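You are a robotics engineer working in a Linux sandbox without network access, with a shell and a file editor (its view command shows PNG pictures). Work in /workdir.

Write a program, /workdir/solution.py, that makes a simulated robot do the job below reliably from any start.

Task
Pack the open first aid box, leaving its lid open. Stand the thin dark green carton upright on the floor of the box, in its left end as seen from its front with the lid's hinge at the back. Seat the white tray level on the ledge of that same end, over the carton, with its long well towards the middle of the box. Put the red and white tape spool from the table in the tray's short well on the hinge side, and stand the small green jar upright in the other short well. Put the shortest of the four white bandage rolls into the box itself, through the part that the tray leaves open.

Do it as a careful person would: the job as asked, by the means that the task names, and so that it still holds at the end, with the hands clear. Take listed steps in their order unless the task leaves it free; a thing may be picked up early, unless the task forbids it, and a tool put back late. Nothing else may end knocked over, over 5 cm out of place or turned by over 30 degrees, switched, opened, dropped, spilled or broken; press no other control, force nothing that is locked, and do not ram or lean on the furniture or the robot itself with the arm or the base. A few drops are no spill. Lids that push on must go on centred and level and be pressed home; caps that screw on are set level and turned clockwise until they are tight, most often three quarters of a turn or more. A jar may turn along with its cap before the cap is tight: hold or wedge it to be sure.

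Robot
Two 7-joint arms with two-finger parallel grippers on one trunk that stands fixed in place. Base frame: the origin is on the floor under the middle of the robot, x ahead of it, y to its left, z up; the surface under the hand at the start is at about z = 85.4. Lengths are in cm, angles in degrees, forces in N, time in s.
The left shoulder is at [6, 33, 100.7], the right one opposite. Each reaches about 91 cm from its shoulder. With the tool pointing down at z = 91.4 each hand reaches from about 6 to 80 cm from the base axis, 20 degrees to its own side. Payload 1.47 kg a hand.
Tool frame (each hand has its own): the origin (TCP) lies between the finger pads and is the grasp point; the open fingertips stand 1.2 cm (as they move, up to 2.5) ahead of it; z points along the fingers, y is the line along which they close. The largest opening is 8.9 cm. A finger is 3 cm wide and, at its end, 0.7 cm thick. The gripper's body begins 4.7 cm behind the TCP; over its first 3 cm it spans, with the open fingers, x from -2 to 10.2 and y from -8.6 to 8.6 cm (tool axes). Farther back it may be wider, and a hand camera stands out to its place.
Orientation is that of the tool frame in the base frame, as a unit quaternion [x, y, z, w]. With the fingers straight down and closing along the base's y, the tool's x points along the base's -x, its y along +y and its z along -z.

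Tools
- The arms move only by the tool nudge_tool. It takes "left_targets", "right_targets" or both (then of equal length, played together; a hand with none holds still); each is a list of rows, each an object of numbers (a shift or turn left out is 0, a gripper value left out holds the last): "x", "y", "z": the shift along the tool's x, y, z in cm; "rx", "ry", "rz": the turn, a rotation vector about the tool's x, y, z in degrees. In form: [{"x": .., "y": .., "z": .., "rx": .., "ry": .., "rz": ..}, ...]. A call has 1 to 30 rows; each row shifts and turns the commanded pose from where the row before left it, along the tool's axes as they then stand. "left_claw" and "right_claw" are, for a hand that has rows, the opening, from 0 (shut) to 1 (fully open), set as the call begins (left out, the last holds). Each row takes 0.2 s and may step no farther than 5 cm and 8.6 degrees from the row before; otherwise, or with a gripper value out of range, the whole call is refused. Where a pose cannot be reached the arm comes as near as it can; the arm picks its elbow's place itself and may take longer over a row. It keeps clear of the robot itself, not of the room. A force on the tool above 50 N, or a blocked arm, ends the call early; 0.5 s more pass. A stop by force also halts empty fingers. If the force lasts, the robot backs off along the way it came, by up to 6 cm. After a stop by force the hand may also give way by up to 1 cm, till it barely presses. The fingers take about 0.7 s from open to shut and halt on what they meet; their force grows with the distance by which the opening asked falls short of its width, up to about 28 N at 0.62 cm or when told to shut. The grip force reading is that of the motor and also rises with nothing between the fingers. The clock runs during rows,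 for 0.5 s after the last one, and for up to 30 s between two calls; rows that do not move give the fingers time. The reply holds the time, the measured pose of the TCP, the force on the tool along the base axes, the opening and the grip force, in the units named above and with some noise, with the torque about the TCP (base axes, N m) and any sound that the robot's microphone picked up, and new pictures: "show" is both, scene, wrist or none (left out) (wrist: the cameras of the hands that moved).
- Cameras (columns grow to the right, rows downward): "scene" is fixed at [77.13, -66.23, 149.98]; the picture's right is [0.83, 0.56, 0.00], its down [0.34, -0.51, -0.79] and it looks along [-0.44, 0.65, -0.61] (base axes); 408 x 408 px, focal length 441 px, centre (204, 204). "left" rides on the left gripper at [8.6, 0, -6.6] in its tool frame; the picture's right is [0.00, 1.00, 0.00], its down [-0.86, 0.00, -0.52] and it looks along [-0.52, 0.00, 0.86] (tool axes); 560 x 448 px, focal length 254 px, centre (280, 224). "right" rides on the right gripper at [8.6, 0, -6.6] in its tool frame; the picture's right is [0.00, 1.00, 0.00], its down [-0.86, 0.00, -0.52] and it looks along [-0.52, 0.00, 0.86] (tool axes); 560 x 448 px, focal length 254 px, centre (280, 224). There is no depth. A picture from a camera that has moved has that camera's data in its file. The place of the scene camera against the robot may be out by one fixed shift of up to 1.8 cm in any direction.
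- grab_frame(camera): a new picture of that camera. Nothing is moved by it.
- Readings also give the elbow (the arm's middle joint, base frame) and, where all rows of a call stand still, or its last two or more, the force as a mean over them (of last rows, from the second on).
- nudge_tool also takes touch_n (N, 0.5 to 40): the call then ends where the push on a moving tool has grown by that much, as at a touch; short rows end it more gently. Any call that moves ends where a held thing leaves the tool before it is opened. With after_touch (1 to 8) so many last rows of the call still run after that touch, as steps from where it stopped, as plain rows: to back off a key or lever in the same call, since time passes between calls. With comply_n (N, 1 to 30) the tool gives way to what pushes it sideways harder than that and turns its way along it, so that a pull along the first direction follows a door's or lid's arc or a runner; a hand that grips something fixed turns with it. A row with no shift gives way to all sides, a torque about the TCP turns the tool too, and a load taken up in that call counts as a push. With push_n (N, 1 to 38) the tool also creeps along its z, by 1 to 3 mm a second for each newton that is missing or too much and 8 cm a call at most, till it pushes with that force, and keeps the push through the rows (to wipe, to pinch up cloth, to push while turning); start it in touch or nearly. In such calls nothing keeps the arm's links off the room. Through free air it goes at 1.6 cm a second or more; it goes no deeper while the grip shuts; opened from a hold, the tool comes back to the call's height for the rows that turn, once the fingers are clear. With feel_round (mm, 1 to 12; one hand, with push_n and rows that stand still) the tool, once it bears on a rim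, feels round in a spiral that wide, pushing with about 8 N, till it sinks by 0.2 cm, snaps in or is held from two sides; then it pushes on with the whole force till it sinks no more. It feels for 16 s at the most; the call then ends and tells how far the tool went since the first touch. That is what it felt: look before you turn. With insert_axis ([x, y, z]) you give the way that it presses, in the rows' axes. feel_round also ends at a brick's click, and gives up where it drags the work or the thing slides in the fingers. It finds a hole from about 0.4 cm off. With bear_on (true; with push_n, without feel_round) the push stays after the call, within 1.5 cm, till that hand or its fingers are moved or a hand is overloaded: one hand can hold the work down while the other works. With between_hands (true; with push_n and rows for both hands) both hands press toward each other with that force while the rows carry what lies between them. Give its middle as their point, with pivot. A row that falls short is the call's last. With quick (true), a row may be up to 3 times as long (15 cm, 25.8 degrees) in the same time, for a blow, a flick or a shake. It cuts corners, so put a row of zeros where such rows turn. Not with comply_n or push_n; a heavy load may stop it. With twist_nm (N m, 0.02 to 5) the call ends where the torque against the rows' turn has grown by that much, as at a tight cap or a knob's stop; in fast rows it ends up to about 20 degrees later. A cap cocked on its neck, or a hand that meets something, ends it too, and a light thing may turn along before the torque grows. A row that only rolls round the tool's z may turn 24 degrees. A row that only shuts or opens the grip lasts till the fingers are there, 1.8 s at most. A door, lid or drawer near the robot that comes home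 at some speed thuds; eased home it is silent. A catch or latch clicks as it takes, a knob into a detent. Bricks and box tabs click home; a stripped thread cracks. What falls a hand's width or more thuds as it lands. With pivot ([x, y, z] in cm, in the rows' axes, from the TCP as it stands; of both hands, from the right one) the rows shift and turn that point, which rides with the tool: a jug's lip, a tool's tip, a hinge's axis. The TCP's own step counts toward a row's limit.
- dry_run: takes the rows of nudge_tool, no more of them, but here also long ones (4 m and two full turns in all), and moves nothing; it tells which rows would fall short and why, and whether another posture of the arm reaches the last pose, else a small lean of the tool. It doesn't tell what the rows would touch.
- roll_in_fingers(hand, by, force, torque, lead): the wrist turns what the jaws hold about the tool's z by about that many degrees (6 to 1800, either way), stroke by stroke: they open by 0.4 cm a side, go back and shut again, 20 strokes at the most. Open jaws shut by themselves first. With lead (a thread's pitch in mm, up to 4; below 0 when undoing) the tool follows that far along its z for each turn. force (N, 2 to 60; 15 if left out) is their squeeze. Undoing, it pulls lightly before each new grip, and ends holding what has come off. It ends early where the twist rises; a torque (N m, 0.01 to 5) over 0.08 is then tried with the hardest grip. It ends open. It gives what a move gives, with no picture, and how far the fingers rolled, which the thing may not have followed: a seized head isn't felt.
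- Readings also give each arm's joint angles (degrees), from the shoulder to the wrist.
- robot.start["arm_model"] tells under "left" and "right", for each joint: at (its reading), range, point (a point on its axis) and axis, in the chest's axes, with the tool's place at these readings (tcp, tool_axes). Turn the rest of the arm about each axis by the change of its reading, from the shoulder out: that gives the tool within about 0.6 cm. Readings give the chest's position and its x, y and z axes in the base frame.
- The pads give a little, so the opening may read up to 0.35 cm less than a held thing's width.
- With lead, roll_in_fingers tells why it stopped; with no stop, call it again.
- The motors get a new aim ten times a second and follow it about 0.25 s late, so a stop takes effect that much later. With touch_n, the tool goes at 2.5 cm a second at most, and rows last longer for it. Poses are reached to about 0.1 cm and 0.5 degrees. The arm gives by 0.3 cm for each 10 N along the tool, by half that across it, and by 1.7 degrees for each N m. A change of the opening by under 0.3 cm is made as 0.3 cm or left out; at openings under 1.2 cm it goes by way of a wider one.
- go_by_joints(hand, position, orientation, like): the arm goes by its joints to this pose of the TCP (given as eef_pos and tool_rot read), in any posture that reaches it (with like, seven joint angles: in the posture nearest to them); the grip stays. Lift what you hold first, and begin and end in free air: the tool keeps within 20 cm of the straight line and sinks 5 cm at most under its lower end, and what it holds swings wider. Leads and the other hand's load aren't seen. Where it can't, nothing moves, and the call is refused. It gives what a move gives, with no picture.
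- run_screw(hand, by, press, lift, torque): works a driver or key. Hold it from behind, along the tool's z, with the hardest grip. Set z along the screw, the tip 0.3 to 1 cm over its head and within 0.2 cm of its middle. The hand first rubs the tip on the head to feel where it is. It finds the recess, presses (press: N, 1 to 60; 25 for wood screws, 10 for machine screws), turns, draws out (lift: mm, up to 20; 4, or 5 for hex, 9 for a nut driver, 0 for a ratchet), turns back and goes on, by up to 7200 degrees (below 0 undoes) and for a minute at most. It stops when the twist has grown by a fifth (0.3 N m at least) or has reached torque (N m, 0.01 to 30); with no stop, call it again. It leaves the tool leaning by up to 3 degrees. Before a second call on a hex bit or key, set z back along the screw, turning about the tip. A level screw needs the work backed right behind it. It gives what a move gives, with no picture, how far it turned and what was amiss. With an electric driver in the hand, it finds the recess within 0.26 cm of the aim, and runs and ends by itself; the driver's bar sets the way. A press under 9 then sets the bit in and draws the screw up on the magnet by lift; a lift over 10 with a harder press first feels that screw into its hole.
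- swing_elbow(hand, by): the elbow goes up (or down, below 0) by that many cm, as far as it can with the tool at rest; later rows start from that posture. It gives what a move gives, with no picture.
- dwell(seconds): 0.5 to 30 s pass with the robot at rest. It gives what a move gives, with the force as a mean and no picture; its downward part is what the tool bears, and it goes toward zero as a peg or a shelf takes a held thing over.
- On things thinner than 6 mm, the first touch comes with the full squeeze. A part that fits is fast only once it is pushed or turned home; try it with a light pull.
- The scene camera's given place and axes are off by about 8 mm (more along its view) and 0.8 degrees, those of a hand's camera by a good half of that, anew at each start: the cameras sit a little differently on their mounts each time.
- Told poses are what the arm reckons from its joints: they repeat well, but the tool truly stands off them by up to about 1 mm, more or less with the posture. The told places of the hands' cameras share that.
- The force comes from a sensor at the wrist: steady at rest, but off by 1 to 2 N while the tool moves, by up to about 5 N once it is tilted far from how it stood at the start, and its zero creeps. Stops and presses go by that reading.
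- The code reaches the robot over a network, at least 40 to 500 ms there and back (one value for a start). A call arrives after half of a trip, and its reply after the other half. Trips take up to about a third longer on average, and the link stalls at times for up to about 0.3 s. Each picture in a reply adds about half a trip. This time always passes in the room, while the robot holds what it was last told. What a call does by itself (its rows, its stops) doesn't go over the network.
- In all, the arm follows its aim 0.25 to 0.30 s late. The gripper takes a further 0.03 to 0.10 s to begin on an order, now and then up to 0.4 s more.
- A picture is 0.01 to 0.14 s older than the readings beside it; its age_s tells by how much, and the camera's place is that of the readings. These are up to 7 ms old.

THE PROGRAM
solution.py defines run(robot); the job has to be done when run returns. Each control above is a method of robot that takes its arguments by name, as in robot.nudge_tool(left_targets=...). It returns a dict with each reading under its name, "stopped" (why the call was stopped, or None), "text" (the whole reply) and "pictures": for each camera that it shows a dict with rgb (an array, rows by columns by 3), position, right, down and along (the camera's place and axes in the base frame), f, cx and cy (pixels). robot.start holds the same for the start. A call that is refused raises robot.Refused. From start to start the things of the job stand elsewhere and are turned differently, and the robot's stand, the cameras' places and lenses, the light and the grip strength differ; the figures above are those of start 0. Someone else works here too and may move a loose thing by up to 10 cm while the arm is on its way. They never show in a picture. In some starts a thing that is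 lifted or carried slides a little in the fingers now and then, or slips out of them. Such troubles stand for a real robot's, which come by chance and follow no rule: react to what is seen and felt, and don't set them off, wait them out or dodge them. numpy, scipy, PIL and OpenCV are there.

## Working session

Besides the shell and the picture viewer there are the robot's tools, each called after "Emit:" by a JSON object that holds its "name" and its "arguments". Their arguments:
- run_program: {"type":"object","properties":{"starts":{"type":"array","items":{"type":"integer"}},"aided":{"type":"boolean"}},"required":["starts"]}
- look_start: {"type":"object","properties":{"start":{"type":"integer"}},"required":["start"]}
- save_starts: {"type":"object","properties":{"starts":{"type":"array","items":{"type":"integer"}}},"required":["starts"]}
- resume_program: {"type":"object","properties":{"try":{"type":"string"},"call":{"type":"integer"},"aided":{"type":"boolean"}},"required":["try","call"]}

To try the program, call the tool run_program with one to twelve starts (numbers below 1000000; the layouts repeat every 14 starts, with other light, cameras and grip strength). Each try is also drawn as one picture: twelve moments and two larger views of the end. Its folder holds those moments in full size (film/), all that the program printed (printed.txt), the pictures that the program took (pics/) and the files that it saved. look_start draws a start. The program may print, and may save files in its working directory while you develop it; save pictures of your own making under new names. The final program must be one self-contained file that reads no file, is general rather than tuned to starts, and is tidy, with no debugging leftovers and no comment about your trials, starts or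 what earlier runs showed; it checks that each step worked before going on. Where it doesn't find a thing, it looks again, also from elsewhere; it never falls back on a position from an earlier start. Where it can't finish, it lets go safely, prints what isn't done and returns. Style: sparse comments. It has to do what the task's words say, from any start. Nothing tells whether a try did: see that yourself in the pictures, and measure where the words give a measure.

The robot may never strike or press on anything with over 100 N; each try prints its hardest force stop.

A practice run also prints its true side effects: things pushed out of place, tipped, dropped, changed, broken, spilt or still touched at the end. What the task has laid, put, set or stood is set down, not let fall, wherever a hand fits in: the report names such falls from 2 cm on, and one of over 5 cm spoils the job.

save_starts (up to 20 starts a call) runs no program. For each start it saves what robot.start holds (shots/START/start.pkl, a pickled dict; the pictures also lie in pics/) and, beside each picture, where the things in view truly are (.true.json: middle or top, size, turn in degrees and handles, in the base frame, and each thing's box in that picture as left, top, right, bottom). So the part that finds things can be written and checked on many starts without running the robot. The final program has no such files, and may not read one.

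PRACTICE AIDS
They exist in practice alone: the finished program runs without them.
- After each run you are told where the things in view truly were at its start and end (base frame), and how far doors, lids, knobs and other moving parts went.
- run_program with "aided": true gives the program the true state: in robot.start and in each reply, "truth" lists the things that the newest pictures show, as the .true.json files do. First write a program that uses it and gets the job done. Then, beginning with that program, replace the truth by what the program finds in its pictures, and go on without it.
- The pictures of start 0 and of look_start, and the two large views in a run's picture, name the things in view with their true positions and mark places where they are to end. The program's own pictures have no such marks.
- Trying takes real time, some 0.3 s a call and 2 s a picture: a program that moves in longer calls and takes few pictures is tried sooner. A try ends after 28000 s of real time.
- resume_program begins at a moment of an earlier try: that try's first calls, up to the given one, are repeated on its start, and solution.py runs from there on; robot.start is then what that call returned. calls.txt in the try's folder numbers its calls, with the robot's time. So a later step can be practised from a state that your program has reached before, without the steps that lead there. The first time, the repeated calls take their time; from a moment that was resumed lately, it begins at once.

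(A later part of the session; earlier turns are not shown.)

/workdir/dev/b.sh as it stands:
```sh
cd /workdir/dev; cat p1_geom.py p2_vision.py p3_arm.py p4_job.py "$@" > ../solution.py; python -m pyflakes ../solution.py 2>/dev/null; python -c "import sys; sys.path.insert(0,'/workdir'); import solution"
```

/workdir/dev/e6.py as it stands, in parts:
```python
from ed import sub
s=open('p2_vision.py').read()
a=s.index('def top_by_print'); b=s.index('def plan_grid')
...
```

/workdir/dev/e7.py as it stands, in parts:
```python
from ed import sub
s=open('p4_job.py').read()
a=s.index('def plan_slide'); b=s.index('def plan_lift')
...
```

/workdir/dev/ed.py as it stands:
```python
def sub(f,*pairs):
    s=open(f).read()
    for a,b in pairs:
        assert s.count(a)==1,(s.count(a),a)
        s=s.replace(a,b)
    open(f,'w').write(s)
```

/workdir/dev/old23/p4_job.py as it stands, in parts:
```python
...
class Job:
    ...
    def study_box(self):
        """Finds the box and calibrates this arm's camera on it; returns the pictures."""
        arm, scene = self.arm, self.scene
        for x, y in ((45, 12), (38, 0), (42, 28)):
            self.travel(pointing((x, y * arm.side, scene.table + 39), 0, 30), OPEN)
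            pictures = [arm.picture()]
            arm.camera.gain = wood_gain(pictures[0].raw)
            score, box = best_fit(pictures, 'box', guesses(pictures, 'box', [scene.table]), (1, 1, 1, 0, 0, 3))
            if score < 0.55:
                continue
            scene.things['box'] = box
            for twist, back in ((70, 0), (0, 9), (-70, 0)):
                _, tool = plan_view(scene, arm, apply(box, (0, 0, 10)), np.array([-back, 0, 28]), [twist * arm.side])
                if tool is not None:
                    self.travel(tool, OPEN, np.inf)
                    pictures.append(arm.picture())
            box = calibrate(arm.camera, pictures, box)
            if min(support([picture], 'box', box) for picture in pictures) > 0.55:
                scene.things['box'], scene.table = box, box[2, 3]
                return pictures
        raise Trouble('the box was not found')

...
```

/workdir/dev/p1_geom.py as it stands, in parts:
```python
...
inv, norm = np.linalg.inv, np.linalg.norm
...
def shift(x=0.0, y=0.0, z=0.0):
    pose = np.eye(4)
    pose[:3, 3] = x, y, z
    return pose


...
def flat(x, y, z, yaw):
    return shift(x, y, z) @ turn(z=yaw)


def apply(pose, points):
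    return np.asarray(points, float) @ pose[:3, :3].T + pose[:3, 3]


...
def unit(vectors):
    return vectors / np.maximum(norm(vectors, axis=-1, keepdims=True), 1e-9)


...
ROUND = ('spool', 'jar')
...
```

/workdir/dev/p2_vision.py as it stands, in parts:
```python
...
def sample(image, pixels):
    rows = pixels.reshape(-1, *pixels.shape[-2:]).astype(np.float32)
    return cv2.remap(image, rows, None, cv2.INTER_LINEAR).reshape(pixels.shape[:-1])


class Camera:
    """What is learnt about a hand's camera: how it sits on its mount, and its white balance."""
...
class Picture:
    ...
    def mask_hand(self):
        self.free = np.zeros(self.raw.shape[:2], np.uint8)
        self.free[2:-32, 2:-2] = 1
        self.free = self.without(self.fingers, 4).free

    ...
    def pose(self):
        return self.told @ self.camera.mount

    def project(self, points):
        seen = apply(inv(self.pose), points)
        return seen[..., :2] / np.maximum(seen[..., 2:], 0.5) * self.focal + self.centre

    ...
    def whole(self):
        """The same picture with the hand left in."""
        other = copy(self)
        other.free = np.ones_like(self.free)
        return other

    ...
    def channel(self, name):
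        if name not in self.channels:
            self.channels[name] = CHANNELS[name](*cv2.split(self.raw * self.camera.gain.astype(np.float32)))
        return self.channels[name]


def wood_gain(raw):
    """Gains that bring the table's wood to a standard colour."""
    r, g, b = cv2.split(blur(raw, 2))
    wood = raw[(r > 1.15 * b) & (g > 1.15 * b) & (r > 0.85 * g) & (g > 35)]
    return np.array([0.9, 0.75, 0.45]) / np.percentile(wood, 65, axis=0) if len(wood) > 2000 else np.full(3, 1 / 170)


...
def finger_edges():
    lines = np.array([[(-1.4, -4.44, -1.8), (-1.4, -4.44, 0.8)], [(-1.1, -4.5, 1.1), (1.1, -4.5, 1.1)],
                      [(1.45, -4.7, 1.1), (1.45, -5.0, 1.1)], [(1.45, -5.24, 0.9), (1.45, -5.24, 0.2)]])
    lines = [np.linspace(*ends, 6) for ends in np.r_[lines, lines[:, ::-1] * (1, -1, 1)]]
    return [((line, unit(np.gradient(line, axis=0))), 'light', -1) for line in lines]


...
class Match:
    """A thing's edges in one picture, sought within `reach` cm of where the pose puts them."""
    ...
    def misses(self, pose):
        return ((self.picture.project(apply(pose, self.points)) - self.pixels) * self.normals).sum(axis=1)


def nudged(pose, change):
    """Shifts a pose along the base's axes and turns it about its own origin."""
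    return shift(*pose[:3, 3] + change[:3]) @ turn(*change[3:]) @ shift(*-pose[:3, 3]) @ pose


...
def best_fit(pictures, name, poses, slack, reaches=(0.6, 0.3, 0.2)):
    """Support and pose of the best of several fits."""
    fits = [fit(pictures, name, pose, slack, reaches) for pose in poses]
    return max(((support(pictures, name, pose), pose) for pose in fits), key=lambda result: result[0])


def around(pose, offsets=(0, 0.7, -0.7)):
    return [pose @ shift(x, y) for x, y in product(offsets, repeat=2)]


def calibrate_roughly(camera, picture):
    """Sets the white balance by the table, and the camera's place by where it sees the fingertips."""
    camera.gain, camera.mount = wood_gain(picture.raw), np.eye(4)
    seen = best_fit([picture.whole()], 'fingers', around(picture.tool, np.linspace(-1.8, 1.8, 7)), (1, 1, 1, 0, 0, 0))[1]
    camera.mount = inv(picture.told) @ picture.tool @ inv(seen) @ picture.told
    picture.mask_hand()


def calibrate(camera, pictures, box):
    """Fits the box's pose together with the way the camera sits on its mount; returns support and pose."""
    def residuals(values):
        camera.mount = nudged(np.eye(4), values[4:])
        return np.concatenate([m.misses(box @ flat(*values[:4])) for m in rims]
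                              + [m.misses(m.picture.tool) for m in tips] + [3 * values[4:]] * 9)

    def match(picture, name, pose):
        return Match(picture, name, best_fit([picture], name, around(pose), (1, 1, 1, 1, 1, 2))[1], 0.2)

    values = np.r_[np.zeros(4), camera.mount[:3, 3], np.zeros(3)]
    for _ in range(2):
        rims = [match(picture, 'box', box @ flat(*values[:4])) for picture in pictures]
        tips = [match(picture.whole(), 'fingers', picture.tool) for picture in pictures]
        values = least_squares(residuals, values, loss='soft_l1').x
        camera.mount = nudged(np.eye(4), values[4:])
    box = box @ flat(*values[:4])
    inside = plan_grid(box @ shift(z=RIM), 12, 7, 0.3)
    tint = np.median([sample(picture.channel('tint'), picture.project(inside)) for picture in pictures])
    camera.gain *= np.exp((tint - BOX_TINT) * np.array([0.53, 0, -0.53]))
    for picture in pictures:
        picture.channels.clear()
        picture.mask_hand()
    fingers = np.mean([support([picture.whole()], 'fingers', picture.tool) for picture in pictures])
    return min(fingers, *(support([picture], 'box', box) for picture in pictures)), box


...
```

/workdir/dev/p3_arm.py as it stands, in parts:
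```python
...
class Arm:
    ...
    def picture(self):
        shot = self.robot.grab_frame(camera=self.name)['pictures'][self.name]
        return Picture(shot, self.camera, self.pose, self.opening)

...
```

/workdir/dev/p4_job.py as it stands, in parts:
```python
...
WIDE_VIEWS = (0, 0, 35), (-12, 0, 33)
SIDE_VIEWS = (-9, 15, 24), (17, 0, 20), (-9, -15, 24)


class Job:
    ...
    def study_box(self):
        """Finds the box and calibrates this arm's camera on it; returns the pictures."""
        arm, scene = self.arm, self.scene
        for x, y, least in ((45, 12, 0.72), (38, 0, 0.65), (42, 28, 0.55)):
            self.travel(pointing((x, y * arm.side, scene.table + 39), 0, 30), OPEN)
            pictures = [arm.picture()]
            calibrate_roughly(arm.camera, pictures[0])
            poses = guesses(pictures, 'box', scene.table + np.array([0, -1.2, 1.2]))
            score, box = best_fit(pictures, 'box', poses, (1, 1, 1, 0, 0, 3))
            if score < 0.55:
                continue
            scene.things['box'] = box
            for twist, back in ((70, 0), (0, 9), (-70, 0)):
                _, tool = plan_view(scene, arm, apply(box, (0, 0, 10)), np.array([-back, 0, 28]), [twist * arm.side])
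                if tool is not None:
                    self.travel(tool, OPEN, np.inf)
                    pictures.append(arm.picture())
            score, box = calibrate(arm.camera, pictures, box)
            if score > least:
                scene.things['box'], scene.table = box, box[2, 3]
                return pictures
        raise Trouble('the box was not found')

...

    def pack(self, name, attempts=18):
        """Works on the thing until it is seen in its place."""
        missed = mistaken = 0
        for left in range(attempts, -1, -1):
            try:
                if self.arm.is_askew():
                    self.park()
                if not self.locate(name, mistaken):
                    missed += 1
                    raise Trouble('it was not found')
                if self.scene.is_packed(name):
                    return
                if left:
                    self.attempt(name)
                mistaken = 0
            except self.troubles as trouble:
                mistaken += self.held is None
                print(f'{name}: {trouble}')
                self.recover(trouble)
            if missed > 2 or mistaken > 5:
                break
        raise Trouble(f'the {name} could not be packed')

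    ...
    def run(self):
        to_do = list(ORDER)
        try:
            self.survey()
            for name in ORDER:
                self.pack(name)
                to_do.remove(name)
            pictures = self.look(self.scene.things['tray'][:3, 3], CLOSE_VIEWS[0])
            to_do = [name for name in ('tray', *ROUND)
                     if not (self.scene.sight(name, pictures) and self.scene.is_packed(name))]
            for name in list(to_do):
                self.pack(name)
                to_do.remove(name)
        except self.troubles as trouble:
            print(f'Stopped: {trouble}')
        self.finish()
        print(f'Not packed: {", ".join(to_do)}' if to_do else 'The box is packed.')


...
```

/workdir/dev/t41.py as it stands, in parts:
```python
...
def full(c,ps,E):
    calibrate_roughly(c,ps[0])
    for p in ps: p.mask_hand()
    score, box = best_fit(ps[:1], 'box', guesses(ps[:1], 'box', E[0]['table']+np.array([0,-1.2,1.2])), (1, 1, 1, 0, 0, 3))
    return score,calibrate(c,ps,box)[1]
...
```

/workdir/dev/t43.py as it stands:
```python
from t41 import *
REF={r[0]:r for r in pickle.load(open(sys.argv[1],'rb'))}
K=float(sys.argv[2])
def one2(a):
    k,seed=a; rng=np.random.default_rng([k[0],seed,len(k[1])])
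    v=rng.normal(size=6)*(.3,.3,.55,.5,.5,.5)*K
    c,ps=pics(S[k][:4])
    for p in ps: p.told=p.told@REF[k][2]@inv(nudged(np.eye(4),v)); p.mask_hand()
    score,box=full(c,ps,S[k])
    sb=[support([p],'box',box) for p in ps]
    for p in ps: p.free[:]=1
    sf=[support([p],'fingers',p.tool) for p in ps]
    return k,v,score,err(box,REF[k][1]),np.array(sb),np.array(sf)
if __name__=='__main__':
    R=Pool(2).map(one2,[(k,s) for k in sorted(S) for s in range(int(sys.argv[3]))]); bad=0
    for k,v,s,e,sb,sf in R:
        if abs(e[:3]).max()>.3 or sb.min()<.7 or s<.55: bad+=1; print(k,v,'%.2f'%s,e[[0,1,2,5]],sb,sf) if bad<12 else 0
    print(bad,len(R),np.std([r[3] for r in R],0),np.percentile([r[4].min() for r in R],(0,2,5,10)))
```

```bash
cd /workdir/dev; python - <<'E'
from ed import sub
s=open('p2_vision.py').read()
a=s.index('def around('); b=s.index("    box = box @ flat(*values[:4])\n")
new='''def fingertip_offset(pictures):
    """How far the pictures show the dark fingertips off their known place, along the camera's axes."""
    points, tangents = (np.vstack(part) for part in zip(*(outline for outline, _, _ in finger_edges())))
    first = pictures[0]
    outward = 0.13 * unit(np.cross(tangents, (inv(first.tool) @ first.pose)[:3, 3] - points))
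    offsets = np.array(list(product(np.arange(-2.1, 2.2, 0.15), repeat=3)))
    beside, within = (first.project(apply(first.tool, points + side * outward) + offsets[:, None]) for side in (1, -1))
    contrast = sum(sample(p.channel('light'), beside) - sample(p.channel('light'), within) for p in pictures)
    return offsets[contrast.sum(axis=1).argmax()] @ first.pose[:3, :3]


def calibrate(camera, pictures, box):
    """Fits the box's pose together with the way the camera sits on its mount; returns support and pose."""
    def residuals(values):
        camera.mount = nudged(np.eye(4), values[4:])
        return np.concatenate([m.misses(box @ flat(*values[:4])) for m in rims]
                              + [m.misses(m.picture.tool) for m in tips] + [3 * values[4:]] * 9)

    def match(picture, name, poses):
        return Match(picture, name, best_fit([picture], name, poses, (1, 1, 1, 1, 1, 2))[1], 0.2)

    box = inv(pictures[0].pose) @ box
    camera.mount = camera.mount @ shift(*-fingertip_offset(pictures))
    box = pictures[0].pose @ box
    tips = [match(picture.whole(), 'fingers', [picture.tool]) for picture in pictures]
    values = np.r_[np.zeros(4), camera.mount[:3, 3], np.zeros(3)]
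    for _ in range(2):
        nearby = [box @ flat(*values[:4]) @ shift(x, y) for x, y in product((0, 0.8, -0.8), repeat=2)]
        rims = [match(picture, 'box', nearby) for picture in pictures]
        values = least_squares(residuals, values, loss='soft_l1').x
        camera.mount = nudged(np.eye(4), values[4:])
'''
open('p2_vision.py','w').write(s[:a]+new+s[b:])
sub('p4_job.py',("            calibrate_roughly(arm.camera, pictures[0])\n","            arm.camera.gain = wood_gain(pictures[0].raw)\n"),
("""            pictures = [arm.picture()]
            arm.camera.gain""","""            arm.camera = Camera()
            pictures = [arm.picture()]
            arm.camera.gain"""),("np.array([0, -1.2, 1.2])","np.array([0, -1.5, 1.5])"))
sub('t41.py',("""    calibrate_roughly(c,ps[0])
    for p in ps: p.mask_hand()
""",""),("1.2,1.2","1.5,1.5"))
E
time python t41.py cal_new.pkl
```

```text
mount sd [0.3  0.27 0.49 0.28 0.28 0.27] max [0.94 0.82 1.47 0.68 0.77 0.73] t 3.3190826654056598
box support min pct [0.75 0.79 0.81 0.82 0.85] fingers [0.89 0.91 0.91 0.92 0.96]
52 [-0.09  0.18  0.01  0.19]
    left [ 0.28 -0.19 -0.31  0.13 -0.18 -0.19] [0.81 0.94 0.86 0.94] [0.79 0.94 0.96 1.  ]
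    right [ 0.21  0.5   0.59 -0.17  0.36  0.14] [0.92 0.93 0.84 0.93] [0.96 0.96 1.   1.  ]
63 [ 0.04 -0.07  0.21 -0.15]
    left [ 0.01 -0.6  -0.51 -0.14  0.37  0.05] [0.9  0.93 0.85 0.95] [0.85 0.94 0.98 0.98]
    right [-0.18  0.3  -0.33 -0.43  0.21 -0.29] [0.93 0.94 0.83 0.94] [1.   0.98 0.98 0.98]
71 [-0.19  0.1   0.12  0.86]
    left [-0.09  0.03  0.23  0.05 -0.12 -0.18] [0.86 0.95 0.85 0.93] [0.81 0.98 1.   1.  ]
    right [ 0.6  -0.06  0.49  0.32 -0.23  0.71] [0.84 0.94 0.83 0.92] [0.94 0.96 1.   0.98]
sd [0.06 0.06 0.06 0.   0.   0.16]
real	3m10.429s
user	5m49.872s
sys	0m5.378s
```

```bash
cd /workdir/dev; time python t43.py cal_new.pkl 1.8 1
```

```text
0 106 [0.   0.   0.01 0.   0.   0.04] [0.74 0.79 0.81 0.82]
real	2m52.918s
user	5m19.564s
sys	0m5.266s
```

```bash
cd /workdir/dev; python - <<'E'
from ed import sub
sub('p4_job.py',("""            to_do = [name for name in ('tray', *ROUND)
""","""            to_do = [name for name in (*ROUND, 'tray')
"""),("""            for name in list(to_do):
                self.pack(name)
""","""            for name in list(to_do):
                # The loaded tray is looked at again, but not lifted.
                self.pack(name, 0 if name == 'tray' else ATTEMPTS)
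"""),("def pack(self, name, attempts=18):","def pack(self, name, attempts=ATTEMPTS):"),
("""SIDE_VIEWS = (-9, 15, 24), (17, 0, 20), (-9, -15, 24)
""","""SIDE_VIEWS = (-9, 15, 24), (17, 0, 20), (-9, -15, 24)
ATTEMPTS = 18
"""))
E
sh b.sh; awk 'length>120{print FILENAME": "FNR": "$0}' p?_*.py; sh b.sh dbg.py
```

```text
p2_vision.py: 432:             yield from search_outline(picture, rectangle(0, 3.35, 1.38), level + HALF[name][2], np.arange(-90, 90, 10), 4)
p4_job.py: 527:             score, seen = best_fit(pictures, 'tray', [shift(z=-z) @ pose for z in (0, 0.7, 1.4)], (0.3, 0.3, 0.7, 2, 2, 1))
```

Emit:
{"name": "run_program", "arguments": {"starts": [81,82,84,85,86,87,88,89,90,91,92,93]}}

```text
start 81: the program ran to its end; ended at 374 s after 163 calls; force stops 0; side effects: none; picture: runs/025_start81/film.png
truly, at the start (base frame, cm): dark green carton middle [34.1, 19.6, 88.2], turned -127.0 degrees; left end of the first aid box top [57.0, 9.1, 85.4], turned -87.0 degrees; white tray middle [36.9, 6.2, 86.6], turned -157.0 degrees; first aid box ledge top [57.0, 9.2, 94.3], turned -87.0 degrees; tape spool middle [50.3, -23.5, 86.4], turned -67.0 degrees; tray's back well top [39.8, 3.6, 85.4], turned -157.0 degrees; green balm jar middle [38.3, -16.1, 87.6], turned -87.0 degrees; tray's front well top [37.0, 10.0, 85.4], turned -157.0 degrees; short bandage roll middle [64.2, -22.0, 86.3]; first aid box middle [57.7, 2.9, 91.3], turned -87.0 degrees; balm jar lid middle [38.3, -16.1, 89.8], turned -87.0 degrees; white tape cover middle [50.3, -23.5, 86.4], turned -67.0 degrees; bandage roll middle [59.9, -25.5, 86.3]; light blue carton middle [59.9, 0.8, 88.7], turned -86.0 degrees
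truly, at the end (base frame, cm): dark green carton middle [57.1, 9.1, 88.5], turned 163.0 degrees; left end of the first aid box top [57.0, 9.1, 85.4], turned -87.0 degrees; white tray middle [57.1, 9.0, 95.8], turned -87.0 degrees; first aid box ledge top [57.0, 9.2, 94.3], turned -87.0 degrees; tape spool middle [60.7, 10.9, 95.9], turned -82.0 degrees; tray's back well top [60.5, 10.8, 94.6], turned -87.0 degrees; green balm jar middle [53.6, 10.6, 97.1], turned -103.0 degrees; tray's front well top [53.5, 10.5, 94.6], turned -87.0 degrees; short bandage roll middle [57.6, -5.5, 86.6]; first aid box middle [57.7, 2.9, 91.3], turned -87.0 degrees; gauze packet middle [58.7, -34.8, 85.6]; balm jar lid middle [53.6, 10.6, 99.3], turned -103.0 degrees; bandage roll middle [59.8, -25.6, 86.3]; white tape cover middle [60.7, 10.9, 95.9], turned -82.0 degrees
truly, parts that move: red latch turns from 0 (shut) to 80 (open) degrees: -20 at the start, -20 to -20 on the way, -20 at the end; first aid box lid turns from 0 (shut) to 115 (open) degrees: 115 at the start, 115 to 115 on the way, 115 at the end; red carrying handle turns from 0 (shut) to 90 (open) degrees: 0 at the start, 0 to 0.1 on the way, 0.1 at the end
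carton: it slipped out of the fingers
tray: the fingers met something on the way down
The box is packed.
time 373.4

start 82: the program ran to its end; ended at 284 s after 129 calls; force stops 0; side effects: none; picture: runs/025_start82/film.png
truly, at the start (base frame, cm): dark green carton middle [45.9, 11.4, 89.1], turned -96.0 degrees; left end of the first aid box top [63.8, -0.2, 86.3], turned -96.0 degrees; white tray middle [40.1, -9.0, 87.5], turned -171.0 degrees; first aid box ledge top [63.8, -0.1, 95.2], turned -96.0 degrees; tape spool middle [52.2, -31.4, 87.3], turned -76.0 degrees; tray's back well top [42.2, -12.2, 86.3], turned -171.0 degrees; green balm jar middle [41.5, -22.3, 88.5], turned -96.0 degrees; tray's front well top [41.2, -5.2, 86.3], turned -171.0 degrees; short bandage roll middle [66.2, -32.0, 87.2]; first aid box middle [63.5, -6.4, 92.2], turned -96.0 degrees; balm jar lid middle [41.5, -22.3, 90.7], turned -96.0 degrees; white tape cover middle [52.2, -31.4, 87.3], turned -76.0 degrees
truly, at the end (base frame, cm): dark green carton middle [63.9, -0.2, 89.4], turned -146.0 degrees; white tray middle [63.8, -0.3, 96.7], turned -96.0 degrees; first aid box ledge top [63.8, -0.1, 95.2], turned -96.0 degrees; tape spool middle [67.7, 0.9, 96.8], turned -82.0 degrees; tray's back well top [67.5, 0.9, 95.5], turned -96.0 degrees; green balm jar middle [60.7, 1.7, 98.0], turned -113.0 degrees; tray's front well top [60.5, 1.6, 95.5], turned -96.0 degrees; short bandage roll middle [62.1, -14.7, 87.5]; first aid box middle [63.5, -6.4, 92.2], turned -96.0 degrees; bandage roll middle [61.0, -35.2, 87.2]
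truly, parts that move: first aid box lid turns from 0 (shut) to 115 (open) degrees: 115 at the start, 115 to 115 on the way, 115 at the end; red carrying handle turns from 0 (shut) to 90 (open) degrees: 0 at the start, 0 to 0.1 on the way, 0.1 at the end
The box is packed.
time 284.1

start 84: the program ran to its end; ended at 476 s after 192 calls; force stops 0; side effects: none; picture: runs/025_start84/film.png
truly, at the start (base frame, cm): dark green carton middle [35.9, 11.9, 87.6], turned -97.0 degrees; left end of the first aid box top [58.4, 1.8, 84.8], turned -93.0 degrees; white tray middle [33.2, -4.7, 86.0], turned 34.0 degrees; first aid box ledge top [58.4, 1.9, 93.7], turned -93.0 degrees; tape spool middle [48.6, -29.9, 85.8], turned -73.0 degrees; tray's back well top [29.9, -2.7, 84.8], turned 34.0 degrees; green balm jar middle [37.3, -21.5, 87.0], turned -93.0 degrees; tray's front well top [33.8, -8.6, 84.8], turned 34.0 degrees; short bandage roll middle [62.5, -29.8, 85.8]; first aid box middle [58.4, -4.4, 90.8], turned -93.0 degrees; balm jar lid middle [37.3, -21.5, 89.2], turned -93.0 degrees; red latch middle [74.3, -5.1, 112.7], turned to -20.0 degrees (shut 0.0, open 80.0); first aid box lid middle [73.7, -5.1, 103.7], turned to 115.0 degrees (shut 0.0, open 115.0)
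truly, at the end (base frame, cm): dark green carton middle [58.5, 1.8, 87.9], turned 157.0 degrees; white tray middle [58.5, 1.5, 95.2], turned -93.0 degrees; first aid box ledge top [58.5, 1.9, 93.7], turned -93.0 degrees; tape spool middle [62.3, 2.9, 95.3], turned -76.0 degrees; tray's back well top [62.1, 2.9, 94.0], turned -93.0 degrees; green balm jar middle [55.2, 3.2, 96.5], turned -155.0 degrees; tray's front well top [55.1, 3.2, 94.0], turned -93.0 degrees; short bandage roll middle [57.7, -12.8, 86.1]; first aid box middle [58.5, -4.4, 90.8], turned -93.0 degrees; gauze packet middle [55.8, -42.0, 85.0]; bandage roll middle [57.5, -33.1, 85.7]
truly, parts that move: red latch turns from 0 (shut) to 80 (open) degrees: -20 at the start, -20.1 to -20 on the way, -20.1 at the end; first aid box lid turns from 0 (shut) to 115 (open) degrees: 115 at the start, 115 to 115 on the way, 115 at the end; red carrying handle turns from 0 (shut) to 90 (open) degrees: 0 at the start, 0 to 0.2 on the way, 0.2 at the end
carton: it slipped out of the fingers
tray: it slipped out of the fingers
tray: it met something on the way down
The box is packed.
time 476.2

start 85: the program ran to its end; ended at 337 s after 152 calls; force stops 0; side effects: none; picture: runs/025_start85/film.png
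truly, at the start (base frame, cm): dark green carton middle [39.3, 18.2, 88.0], turned 1.0 degrees; left end of the first aid box top [60.4, 6.8, 85.2], turned -95.0 degrees; white tray middle [31.9, 6.7, 86.4], turned 94.0 degrees; first aid box ledge top [60.4, 6.9, 94.1], turned -95.0 degrees; tape spool middle [49.2, -24.5, 86.2], turned -75.0 degrees; tray's back well top [28.5, 4.9, 85.2], turned 94.0 degrees; green balm jar middle [38.4, -15.6, 87.4], turned -95.0 degrees; tray's front well top [35.5, 5.3, 85.2], turned 94.0 degrees; short bandage roll middle [63.2, -24.9, 86.1]; first aid box middle [60.2, 0.6, 91.1], turned -95.0 degrees; balm jar lid middle [38.4, -15.6, 89.6], turned -95.0 degrees; white tape cover middle [49.2, -24.5, 86.2], turned -75.0 degrees
truly, at the end (base frame, cm): dark green carton middle [60.3, 6.8, 88.3], turned -25.0 degrees; left end of the first aid box top [60.4, 6.8, 85.2], turned -95.0 degrees; white tray middle [60.4, 6.5, 95.6], turned -95.0 degrees; first aid box ledge top [60.4, 6.9, 94.1], turned -95.0 degrees; tape spool middle [64.3, 7.6, 95.7], turned -91.0 degrees; tray's back well top [64.1, 7.9, 94.4], turned -95.0 degrees; green balm jar middle [57.4, 8.4, 96.9], turned -81.0 degrees; tray's front well top [57.1, 8.5, 94.4], turned -95.0 degrees; short bandage roll middle [58.9, -7.8, 86.4]; first aid box middle [60.2, 0.6, 91.1], turned -95.0 degrees; gauze packet middle [55.9, -36.9, 85.4]; bandage roll middle [58.5, -27.2, 86.3]; balm jar lid middle [57.4, 8.4, 99.1], turned -81.0 degrees
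truly, parts that move: red latch turns from 0 (shut) to 80 (open) degrees: -20 at the start, -20 to -20 on the way, -20 at the end; first aid box lid turns from 0 (shut) to 115 (open) degrees: 115 at the start, 115 to 115 on the way, 115 at the end; red carrying handle turns from 0 (shut) to 90 (open) degrees: 0 at the start, 0 to 0.2 on the way, 0.2 at the end
carton: it slipped out of the fingers
The box is packed.
time 336.9

start 86: the program ran to its end; ended at 307 s after 147 calls; force stops 0; side effects: none; picture: runs/025_start86/film.png
truly, at the start (base frame, cm): dark green carton middle [44.6, 21.8, 87.5], turned 4.0 degrees; left end of the first aid box top [62.4, 9.3, 84.7], turned -94.0 degrees; white tray middle [33.5, 4.3, 86.0], turned -3.0 degrees; first aid box ledge top [62.4, 9.4, 93.6], turned -94.0 degrees; tape spool middle [51.8, -22.2, 85.8], turned -74.0 degrees; tray's back well top [32.1, 7.9, 84.7], turned -3.0 degrees; green balm jar middle [40.8, -13.5, 86.9], turned -94.0 degrees; tray's front well top [31.7, 0.9, 84.7], turned -3.0 degrees; short bandage roll middle [65.8, -22.4, 85.7]; first aid box middle [62.3, 3.1, 90.7], turned -94.0 degrees; balm jar lid middle [40.8, -13.5, 89.1], turned -94.0 degrees
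truly, at the end (base frame, cm): dark green carton middle [62.3, 9.4, 87.8], turned -23.0 degrees; left end of the first aid box top [62.4, 9.3, 84.7], turned -94.0 degrees; white tray middle [62.4, 9.2, 95.2], turned -94.0 degrees; first aid box ledge top [62.4, 9.4, 93.6], turned -94.0 degrees; tape spool middle [66.1, 10.5, 95.3], turned -89.0 degrees; tray's back well top [66.0, 10.6, 93.9], turned -94.0 degrees; green balm jar middle [59.2, 11.1, 96.4], turned -132.0 degrees; tray's front well top [59.0, 11.1, 93.9], turned -94.0 degrees; short bandage roll middle [61.1, -5.2, 86.0]; first aid box middle [62.3, 3.1, 90.7], turned -94.0 degrees; gauze packet middle [58.7, -34.5, 84.9]; balm jar lid middle [59.2, 11.1, 98.6], turned -132.0 degrees; bandage roll middle [60.7, -25.5, 85.6]
truly, parts that move: red latch turns from 0 (shut) to 80 (open) degrees: -20 at the start, -20 to -20 on the way, -20 at the end; first aid box lid turns from 0 (shut) to 115 (open) degrees: 115 at the start, 115 to 115 on the way, 115 at the end; red carrying handle turns from 0 (shut) to 90 (open) degrees: 0 at the start, 0 to 0.1 on the way, 0.1 at the end
tray: the fingers met something on the way down
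The box is packed.
time 306.8

start 87: the program ran to its end; ended at 509 s after 238 calls; force stops 0; side effects: none; picture: runs/025_start87/film.png
truly, at the start (base frame, cm): dark green carton middle [37.5, 9.2, 87.8], turned -62.0 degrees; left end of the first aid box top [57.5, -0.6, 85.0], turned -95.0 degrees; white tray middle [31.1, -7.6, 86.3], turned 36.0 degrees; first aid box ledge top [57.5, -0.5, 94.0], turned -95.0 degrees; tape spool middle [46.2, -31.8, 86.1], turned -75.0 degrees; tray's back well top [27.7, -5.7, 85.0], turned 36.0 degrees; green balm jar middle [35.3, -22.8, 87.2], turned -95.0 degrees; tray's front well top [31.8, -11.4, 85.0], turned 36.0 degrees; short bandage roll middle [60.1, -32.3, 86.0]; first aid box middle [57.2, -6.8, 91.0], turned -95.0 degrees; balm jar lid middle [35.3, -22.8, 89.4], turned -95.0 degrees; white tape cover middle [46.2, -31.8, 86.1], turned -75.0 degrees; light blue carton middle [59.1, -9.2, 88.3], turned -94.0 degrees; red latch middle [73.0, -8.2, 112.9], turned to -20.0 degrees (shut 0.0, open 80.0); first aid box lid middle [72.4, -8.2, 104.0], turned to 115.0 degrees (shut 0.0, open 115.0); red carrying handle middle [72.5, -8.2, 101.2], turned to 0.0 degrees (shut 0.0, open 90.0)
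truly, at the end (base frame, cm): dark green carton middle [57.4, -0.5, 88.1], turned 155.0 degrees; left end of the first aid box top [57.5, -0.6, 85.0], turned -95.0 degrees; white tray middle [57.4, -0.6, 95.5], turned -95.0 degrees; first aid box ledge top [57.5, -0.5, 94.0], turned -95.0 degrees; tape spool middle [61.2, 0.7, 95.6], turned -79.0 degrees; tray's back well top [61.0, 0.7, 94.2], turned -95.0 degrees; green balm jar middle [54.1, 1.3, 96.7], turned 161.0 degrees; tray's front well top [54.1, 1.3, 94.2], turned -95.0 degrees; short bandage roll middle [56.0, -15.2, 86.3]; first aid box middle [57.2, -6.8, 91.0], turned -95.0 degrees; gauze packet middle [52.7, -44.2, 85.2]; bandage roll middle [55.1, -35.3, 86.0]
truly, parts that move: red latch turns from 0 (shut) to 80 (open) degrees: -20 at the start, -20 to -20 on the way, -20 at the end; first aid box lid turns from 0 (shut) to 115 (open) degrees: 115 at the start, 115 to 115 on the way, 115 at the end; red carrying handle turns from 0 (shut) to 90 (open) degrees: 0 at the start, 0 to 0.2 on the way, 0.2 at the end
carton: it slipped out of the fingers
carton: it slipped out of the fingers
carton: it met something on the way down
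tray: it slipped out of the fingers
The box is packed.
time 509.2

start 88: the program ran to its end; ended at 314 s after 147 calls; force stops 0; side effects: none; picture: runs/025_start88/film.png
truly, at the start (base frame, cm): dark green carton middle [34.1, 20.1, 88.5], turned -83.0 degrees; left end of the first aid box top [54.1, 12.6, 85.7], turned -83.0 degrees; white tray middle [28.1, 5.9, 87.0], turned 44.0 degrees; first aid box ledge top [54.1, 12.7, 94.7], turned -83.0 degrees; tape spool middle [49.4, -20.3, 86.8], turned -63.0 degrees; tray's back well top [24.5, 7.3, 85.7], turned 44.0 degrees; green balm jar middle [37.0, -13.8, 87.9], turned -83.0 degrees; tray's front well top [29.4, 2.2, 85.7], turned 44.0 degrees; short bandage roll middle [63.2, -18.0, 86.7]; first aid box middle [55.1, 6.4, 91.7], turned -83.0 degrees; balm jar lid middle [37.0, -13.8, 90.1], turned -83.0 degrees; white tape cover middle [49.4, -20.3, 86.8], turned -63.0 degrees; red latch middle [70.8, 8.3, 113.6], turned to -20.0 degrees (shut 0.0, open 80.0)
truly, at the end (base frame, cm): dark green carton middle [54.1, 12.6, 88.8], turned 167.0 degrees; left end of the first aid box top [54.1, 12.6, 85.7], turned -83.0 degrees; white tray middle [54.1, 12.6, 96.2], turned -83.0 degrees; first aid box ledge top [54.1, 12.7, 94.7], turned -83.0 degrees; tape spool middle [57.6, 14.7, 96.3], turned 25.0 degrees; tray's back well top [57.4, 14.7, 94.9], turned -83.0 degrees; green balm jar middle [50.6, 13.9, 97.4], turned -17.0 degrees; tray's front well top [50.5, 13.8, 94.9], turned -83.0 degrees; short bandage roll middle [52.8, -1.3, 87.0]; first aid box middle [55.1, 6.4, 91.7], turned -83.0 degrees; balm jar lid middle [50.6, 13.9, 99.6], turned -17.0 degrees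; gauze packet middle [58.4, -31.1, 85.9]; white tape cover middle [57.6, 14.7, 96.3], turned 25.0 degrees; bandage roll middle [58.8, -22.0, 86.7]
truly, parts that move: red latch turns from 0 (shut) to 80 (open) degrees: -20 at the start, -20 to -20 on the way, -20 at the end; first aid box lid turns from 0 (shut) to 115 (open) degrees: 115 at the start, 115 to 115 on the way, 115 at the end; red carrying handle turns from 0 (shut) to 90 (open) degrees: 0 at the start, 0 to 0.1 on the way, 0.1 at the end
tray: the fingers met something on the way down
The box is packed.
time 314.4

start 89: the program ran to its end; ended at 907 s after 447 calls; force stops 0; side effects: none; picture: runs/025_start89/film.png
truly, at the start (base frame, cm): dark green carton middle [42.0, 10.7, 88.0], turned 13.0 degrees; left end of the first aid box top [62.5, 1.3, 85.2], turned -93.0 degrees; white tray middle [34.0, -7.9, 86.5], turned -43.0 degrees; first aid box ledge top [62.5, 1.4, 94.2], turned -93.0 degrees; tape spool middle [52.3, -30.3, 86.3], turned -73.0 degrees; tray's back well top [35.3, -4.2, 85.2], turned -43.0 degrees; green balm jar middle [41.1, -21.7, 87.4], turned -93.0 degrees; tray's front well top [30.5, -9.3, 85.2], turned -43.0 degrees; short bandage roll middle [66.2, -30.3, 86.2]; first aid box middle [62.4, -4.9, 91.2], turned -93.0 degrees; balm jar lid middle [41.1, -21.7, 89.6], turned -93.0 degrees; white tape cover middle [52.3, -30.3, 86.3], turned -73.0 degrees; light blue carton middle [64.4, -7.3, 88.5], turned -92.0 degrees; first aid box lid middle [77.6, -5.8, 104.2], turned to 115.0 degrees (shut 0.0, open 115.0)
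truly, at the end (base frame, cm): dark green carton middle [62.5, 1.2, 88.3], turned -3.0 degrees; left end of the first aid box top [62.5, 1.3, 85.2], turned -93.0 degrees; white tray middle [34.0, -7.9, 86.5], turned -100.0 degrees; first aid box ledge top [62.5, 1.4, 94.2], turned -93.0 degrees; tape spool middle [52.3, -30.3, 86.3], turned -73.0 degrees; tray's back well top [37.7, -6.9, 85.2], turned -100.0 degrees; green balm jar middle [41.1, -21.7, 87.4], turned -93.0 degrees; tray's front well top [30.8, -5.7, 85.2], turned -100.0 degrees; short bandage roll middle [66.2, -30.3, 86.2]; first aid box middle [62.4, -4.9, 91.2], turned -93.0 degrees; balm jar lid middle [41.1, -21.7, 89.6], turned -93.0 degrees; white tape cover middle [52.3, -30.3, 86.3], turned -73.0 degrees; gauze packet middle [59.3, -42.5, 85.4]; bandage roll middle [61.5, -33.4, 86.1]
truly, parts that move: first aid box lid turns from 0 (shut) to 115 (open) degrees: 115 at the start, 115 to 115 on the way, 115 at the end; red carrying handle turns from 0 (shut) to 90 (open) degrees: 0 at the start, 0 to 0 on the way, 0 at the end
tray: it is no longer where it was seen
tray: the box is no longer where it was seen
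tray: the box is no longer where it was seen
tray: the box is no longer where it was seen
tray: the box is no longer where it was seen
tray: the box is no longer where it was seen
tray: the box is no longer where it was seen
tray: the box is no longer where it was seen
tray: the box is no longer where it was seen
tray: the box is no longer where it was seen
tray: the box is no longer where it was seen
tray: the box is no longer where it was seen
tray: the box is no longer where it was seen
tray: the box is no longer where it was seen
tray: the box is no longer where it was seen
tray: the box is no longer where it was seen
tray: the box is no longer where it was seen
tray: the box is no longer where it was seen
Stopped: the tray could not be packed
Not packed: tray, spool, jar, roll
time 907.2

start 90: the program ran to its end; ended at 302 s after 142 calls; force stops 0; side effects: none; picture: runs/025_start90/film.png
truly, at the start (base frame, cm): dark green carton middle [37.7, 18.4, 87.7], turned 1.0 degrees; left end of the first aid box top [59.9, 8.0, 84.9], turned -90.0 degrees; white tray middle [38.1, 5.0, 86.2], turned 177.0 degrees; first aid box ledge top [59.9, 8.1, 93.9], turned -90.0 degrees; tape spool middle [51.5, -24.2, 86.0], turned -70.0 degrees; tray's back well top [39.5, 1.4, 84.9], turned 177.0 degrees; green balm jar middle [39.9, -16.2, 87.1], turned -90.0 degrees; tray's front well top [39.9, 8.4, 84.9], turned 177.0 degrees; short bandage roll middle [65.4, -23.4, 85.9]; first aid box middle [60.2, 1.8, 90.9], turned -90.0 degrees; balm jar lid middle [39.9, -16.2, 89.3], turned -90.0 degrees; red latch middle [76.1, 1.8, 112.8], turned to -20.0 degrees (shut 0.0, open 80.0)
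truly, at the end (base frame, cm): dark green carton middle [59.9, 8.0, 88.0], turned -20.0 degrees; left end of the first aid box top [59.9, 8.0, 84.9], turned -90.0 degrees; white tray middle [59.9, 7.9, 95.4], turned -90.0 degrees; first aid box ledge top [59.9, 8.1, 93.9], turned -90.0 degrees; tape spool middle [63.6, 9.6, 95.5], turned -74.0 degrees; tray's back well top [63.4, 9.6, 94.1], turned -90.0 degrees; green balm jar middle [56.4, 9.6, 96.6], turned -138.0 degrees; tray's front well top [56.4, 9.6, 94.1], turned -90.0 degrees; short bandage roll middle [59.8, -6.6, 86.2]; first aid box middle [60.2, 1.8, 90.9], turned -90.0 degrees; gauze packet middle [59.2, -35.9, 85.1]; balm jar lid middle [56.4, 9.6, 98.8], turned -138.0 degrees; bandage roll middle [60.5, -26.9, 85.8]
truly, parts that move: red latch turns from 0 (shut) to 80 (open) degrees: -20 at the start, -20 to -20 on the way, -20 at the end; first aid box lid turns from 0 (shut) to 115 (open) degrees: 115 at the start, 115 to 115 on the way, 115 at the end; red carrying handle turns from 0 (shut) to 90 (open) degrees: 0 at the start, 0 to 0.1 on the way, 0.1 at the end
tray: it is no longer where it was seen
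The box is packed.
time 302.3

start 91: the program ran to its end; ended at 327 s after 150 calls; force stops 0; side effects: none; picture: runs/025_start91/film.png
truly, at the start (base frame, cm): dark green carton middle [38.2, 13.3, 88.7], turned -96.0 degrees; left end of the first aid box top [56.1, 1.5, 85.9], turned -96.0 degrees; white tray middle [30.5, 2.4, 87.1], turned -82.0 degrees; first aid box ledge top [56.1, 1.6, 94.8], turned -96.0 degrees; tape spool middle [44.4, -29.5, 86.9], turned -76.0 degrees; tray's back well top [33.8, 4.5, 85.9], turned -82.0 degrees; green balm jar middle [33.7, -20.4, 88.1], turned -96.0 degrees; tray's front well top [26.8, 3.5, 85.9], turned -82.0 degrees; short bandage roll middle [58.3, -30.2, 86.8]; first aid box middle [55.8, -4.7, 91.8], turned -96.0 degrees; balm jar lid middle [33.7, -20.4, 90.3], turned -96.0 degrees; white tape cover middle [44.4, -29.5, 86.9], turned -76.0 degrees; bandage roll middle [53.5, -33.0, 86.8]; red latch middle [71.5, -6.3, 113.7], turned to -20.0 degrees (shut 0.0, open 80.0)
truly, at the end (base frame, cm): dark green carton middle [56.2, 1.6, 89.0], turned 154.0 degrees; white tray middle [56.1, 1.5, 96.3], turned -96.0 degrees; first aid box ledge top [56.1, 1.6, 94.8], turned -96.0 degrees; tape spool middle [60.0, 2.7, 96.4], turned -53.0 degrees; tray's back well top [59.7, 2.8, 95.1], turned -96.0 degrees; green balm jar middle [52.9, 3.4, 97.6], turned -56.0 degrees; tray's front well top [52.8, 3.5, 95.1], turned -96.0 degrees; short bandage roll middle [54.3, -13.0, 87.1]; first aid box middle [55.8, -4.7, 91.8], turned -96.0 degrees; gauze packet middle [50.8, -42.0, 86.1]; bandage roll middle [53.2, -33.1, 86.8]; balm jar lid middle [52.9, 3.4, 99.8], turned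 -56.0 degrees
truly, parts that move: red latch turns from 0 (shut) to 80 (open) degrees: -20 at the start, -20 to -20 on the way, -20 at the end; first aid box lid turns from 0 (shut) to 115 (open) degrees: 115 at the start, 115 to 115 on the way, 115 at the end; red carrying handle turns from 0 (shut) to 90 (open) degrees: 0 at the start, 0 to 0.1 on the way, 0.1 at the end
tray: it slipped out of the fingers
The box is packed.
time 326.7

start 92: the program ran to its end; ended at 286 s after 127 calls; force stops 0; side effects: none; picture: runs/025_start92/film.png
truly, at the start (base frame, cm): dark green carton middle [38.6, 21.0, 88.0], turned -98.0 degrees; left end of the first aid box top [57.9, 12.5, 85.2], turned -83.0 degrees; white tray middle [36.5, 7.8, 86.5], turned -16.0 degrees; first aid box ledge top [57.9, 12.6, 94.2], turned -83.0 degrees; tape spool middle [53.5, -20.4, 86.3], turned -63.0 degrees; tray's back well top [35.9, 11.6, 85.2], turned -16.0 degrees; green balm jar middle [41.0, -13.9, 87.4], turned -83.0 degrees; tray's front well top [34.0, 4.9, 85.2], turned -16.0 degrees; short bandage roll middle [67.2, -18.0, 86.2]; first aid box middle [59.0, 6.4, 91.2], turned -83.0 degrees; balm jar lid middle [41.0, -13.9, 89.6], turned -83.0 degrees; red latch middle [74.7, 8.3, 113.1], turned to -20.0 degrees (shut 0.0, open 80.0); first aid box lid middle [74.1, 8.2, 104.2], turned to 115.0 degrees (shut 0.0, open 115.0); white tape cover middle [53.5, -20.4, 86.3], turned -63.0 degrees; light blue carton middle [61.4, 4.4, 88.5], turned -82.0 degrees; red carrying handle middle [74.2, 8.2, 101.4], turned to 0.0 degrees (shut 0.0, open 90.0)
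truly, at the end (base frame, cm): dark green carton middle [58.0, 12.5, 88.3], turned 167.0 degrees; white tray middle [57.9, 12.5, 95.7], turned -83.0 degrees; first aid box ledge top [57.9, 12.6, 94.2], turned -83.0 degrees; tape spool middle [61.4, 14.5, 95.8], turned 19.0 degrees; tray's back well top [61.2, 14.5, 94.4], turned -83.0 degrees; green balm jar middle [54.4, 13.7, 96.9], turned -30.0 degrees; tray's front well top [54.3, 13.7, 94.4], turned -83.0 degrees; short bandage roll middle [59.6, -2.1, 86.5]; first aid box middle [59.0, 6.4, 91.2], turned -83.0 degrees; balm jar lid middle [54.4, 13.7, 99.1], turned -30.0 degrees; white tape cover middle [61.4, 14.5, 95.8], turned 19.0 degrees; bandage roll middle [63.0, -21.8, 86.2]
truly, parts that move: red latch turns from 0 (shut) to 80 (open) degrees: -20 at the start, -20 to -20 on the way, -20 at the end; first aid box lid turns from 0 (shut) to 115 (open) degrees: 115 at the start, 115 to 115 on the way, 115 at the end; red carrying handle turns from 0 (shut) to 90 (open) degrees: 0 at the start, 0 to 0.1 on the way, 0.1 at the end
The box is packed.
time 285.5

start 93: the program ran to its end; ended at 295 s after 131 calls; force stops 0; side effects: none; picture: runs/025_start93/film.png
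truly, at the start (base frame, cm): dark green carton middle [36.1, 19.5, 88.2], turned 30.0 degrees; left end of the first aid box top [56.7, 6.0, 85.4], turned -95.0 degrees; white tray middle [27.5, 6.0, 86.7], turned 146.0 degrees; first aid box ledge top [56.7, 6.1, 94.4], turned -95.0 degrees; tape spool middle [45.4, -25.2, 86.5], turned -75.0 degrees; tray's back well top [26.9, 2.2, 85.4], turned 146.0 degrees; green balm jar middle [34.6, -16.2, 87.6], turned -95.0 degrees; tray's front well top [30.8, 8.0, 85.4], turned 146.0 degrees; short bandage roll middle [59.4, -25.7, 86.4]; first aid box middle [56.5, -0.2, 91.4], turned -95.0 degrees; balm jar lid middle [34.6, -16.2, 89.8], turned -95.0 degrees; white tape cover middle [45.4, -25.2, 86.5], turned -75.0 degrees; red latch middle [72.2, -1.6, 113.3], turned to -20.0 degrees (shut 0.0, open 80.0)
truly, at the end (base frame, cm): dark green carton middle [56.7, 6.1, 88.5], turned 14.0 degrees; left end of the first aid box top [56.7, 6.0, 85.4], turned -95.0 degrees; white tray middle [56.7, 6.0, 95.9], turned -95.0 degrees; first aid box ledge top [56.7, 6.1, 94.4], turned -95.0 degrees; tape spool middle [60.6, 7.3, 96.0], turned -85.0 degrees; tray's back well top [60.3, 7.4, 94.6], turned -95.0 degrees; green balm jar middle [53.5, 8.0, 97.1], turned -86.0 degrees; tray's front well top [53.4, 8.0, 94.6], turned -95.0 degrees; short bandage roll middle [55.1, -8.5, 86.7]; first aid box middle [56.5, -0.2, 91.4], turned -95.0 degrees; gauze packet middle [52.0, -37.6, 85.6]; bandage roll middle [54.7, -27.9, 86.5]; balm jar lid middle [53.5, 8.0, 99.3], turned -86.0 degrees; bandage roll middle [64.8, -41.5, 86.4]
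truly, parts that move: red latch turns from 0 (shut) to 80 (open) degrees: -20 at the start, -20 to -20 on the way, -20 at the end; first aid box lid turns from 0 (shut) to 115 (open) degrees: 115 at the start, 115 to 115 on the way, 115 at the end; red carrying handle turns from 0 (shut) to 90 (open) degrees: 0 at the start, 0 to 0.1 on the way, 0.1 at the end
The box is packed.
time 294.8
```

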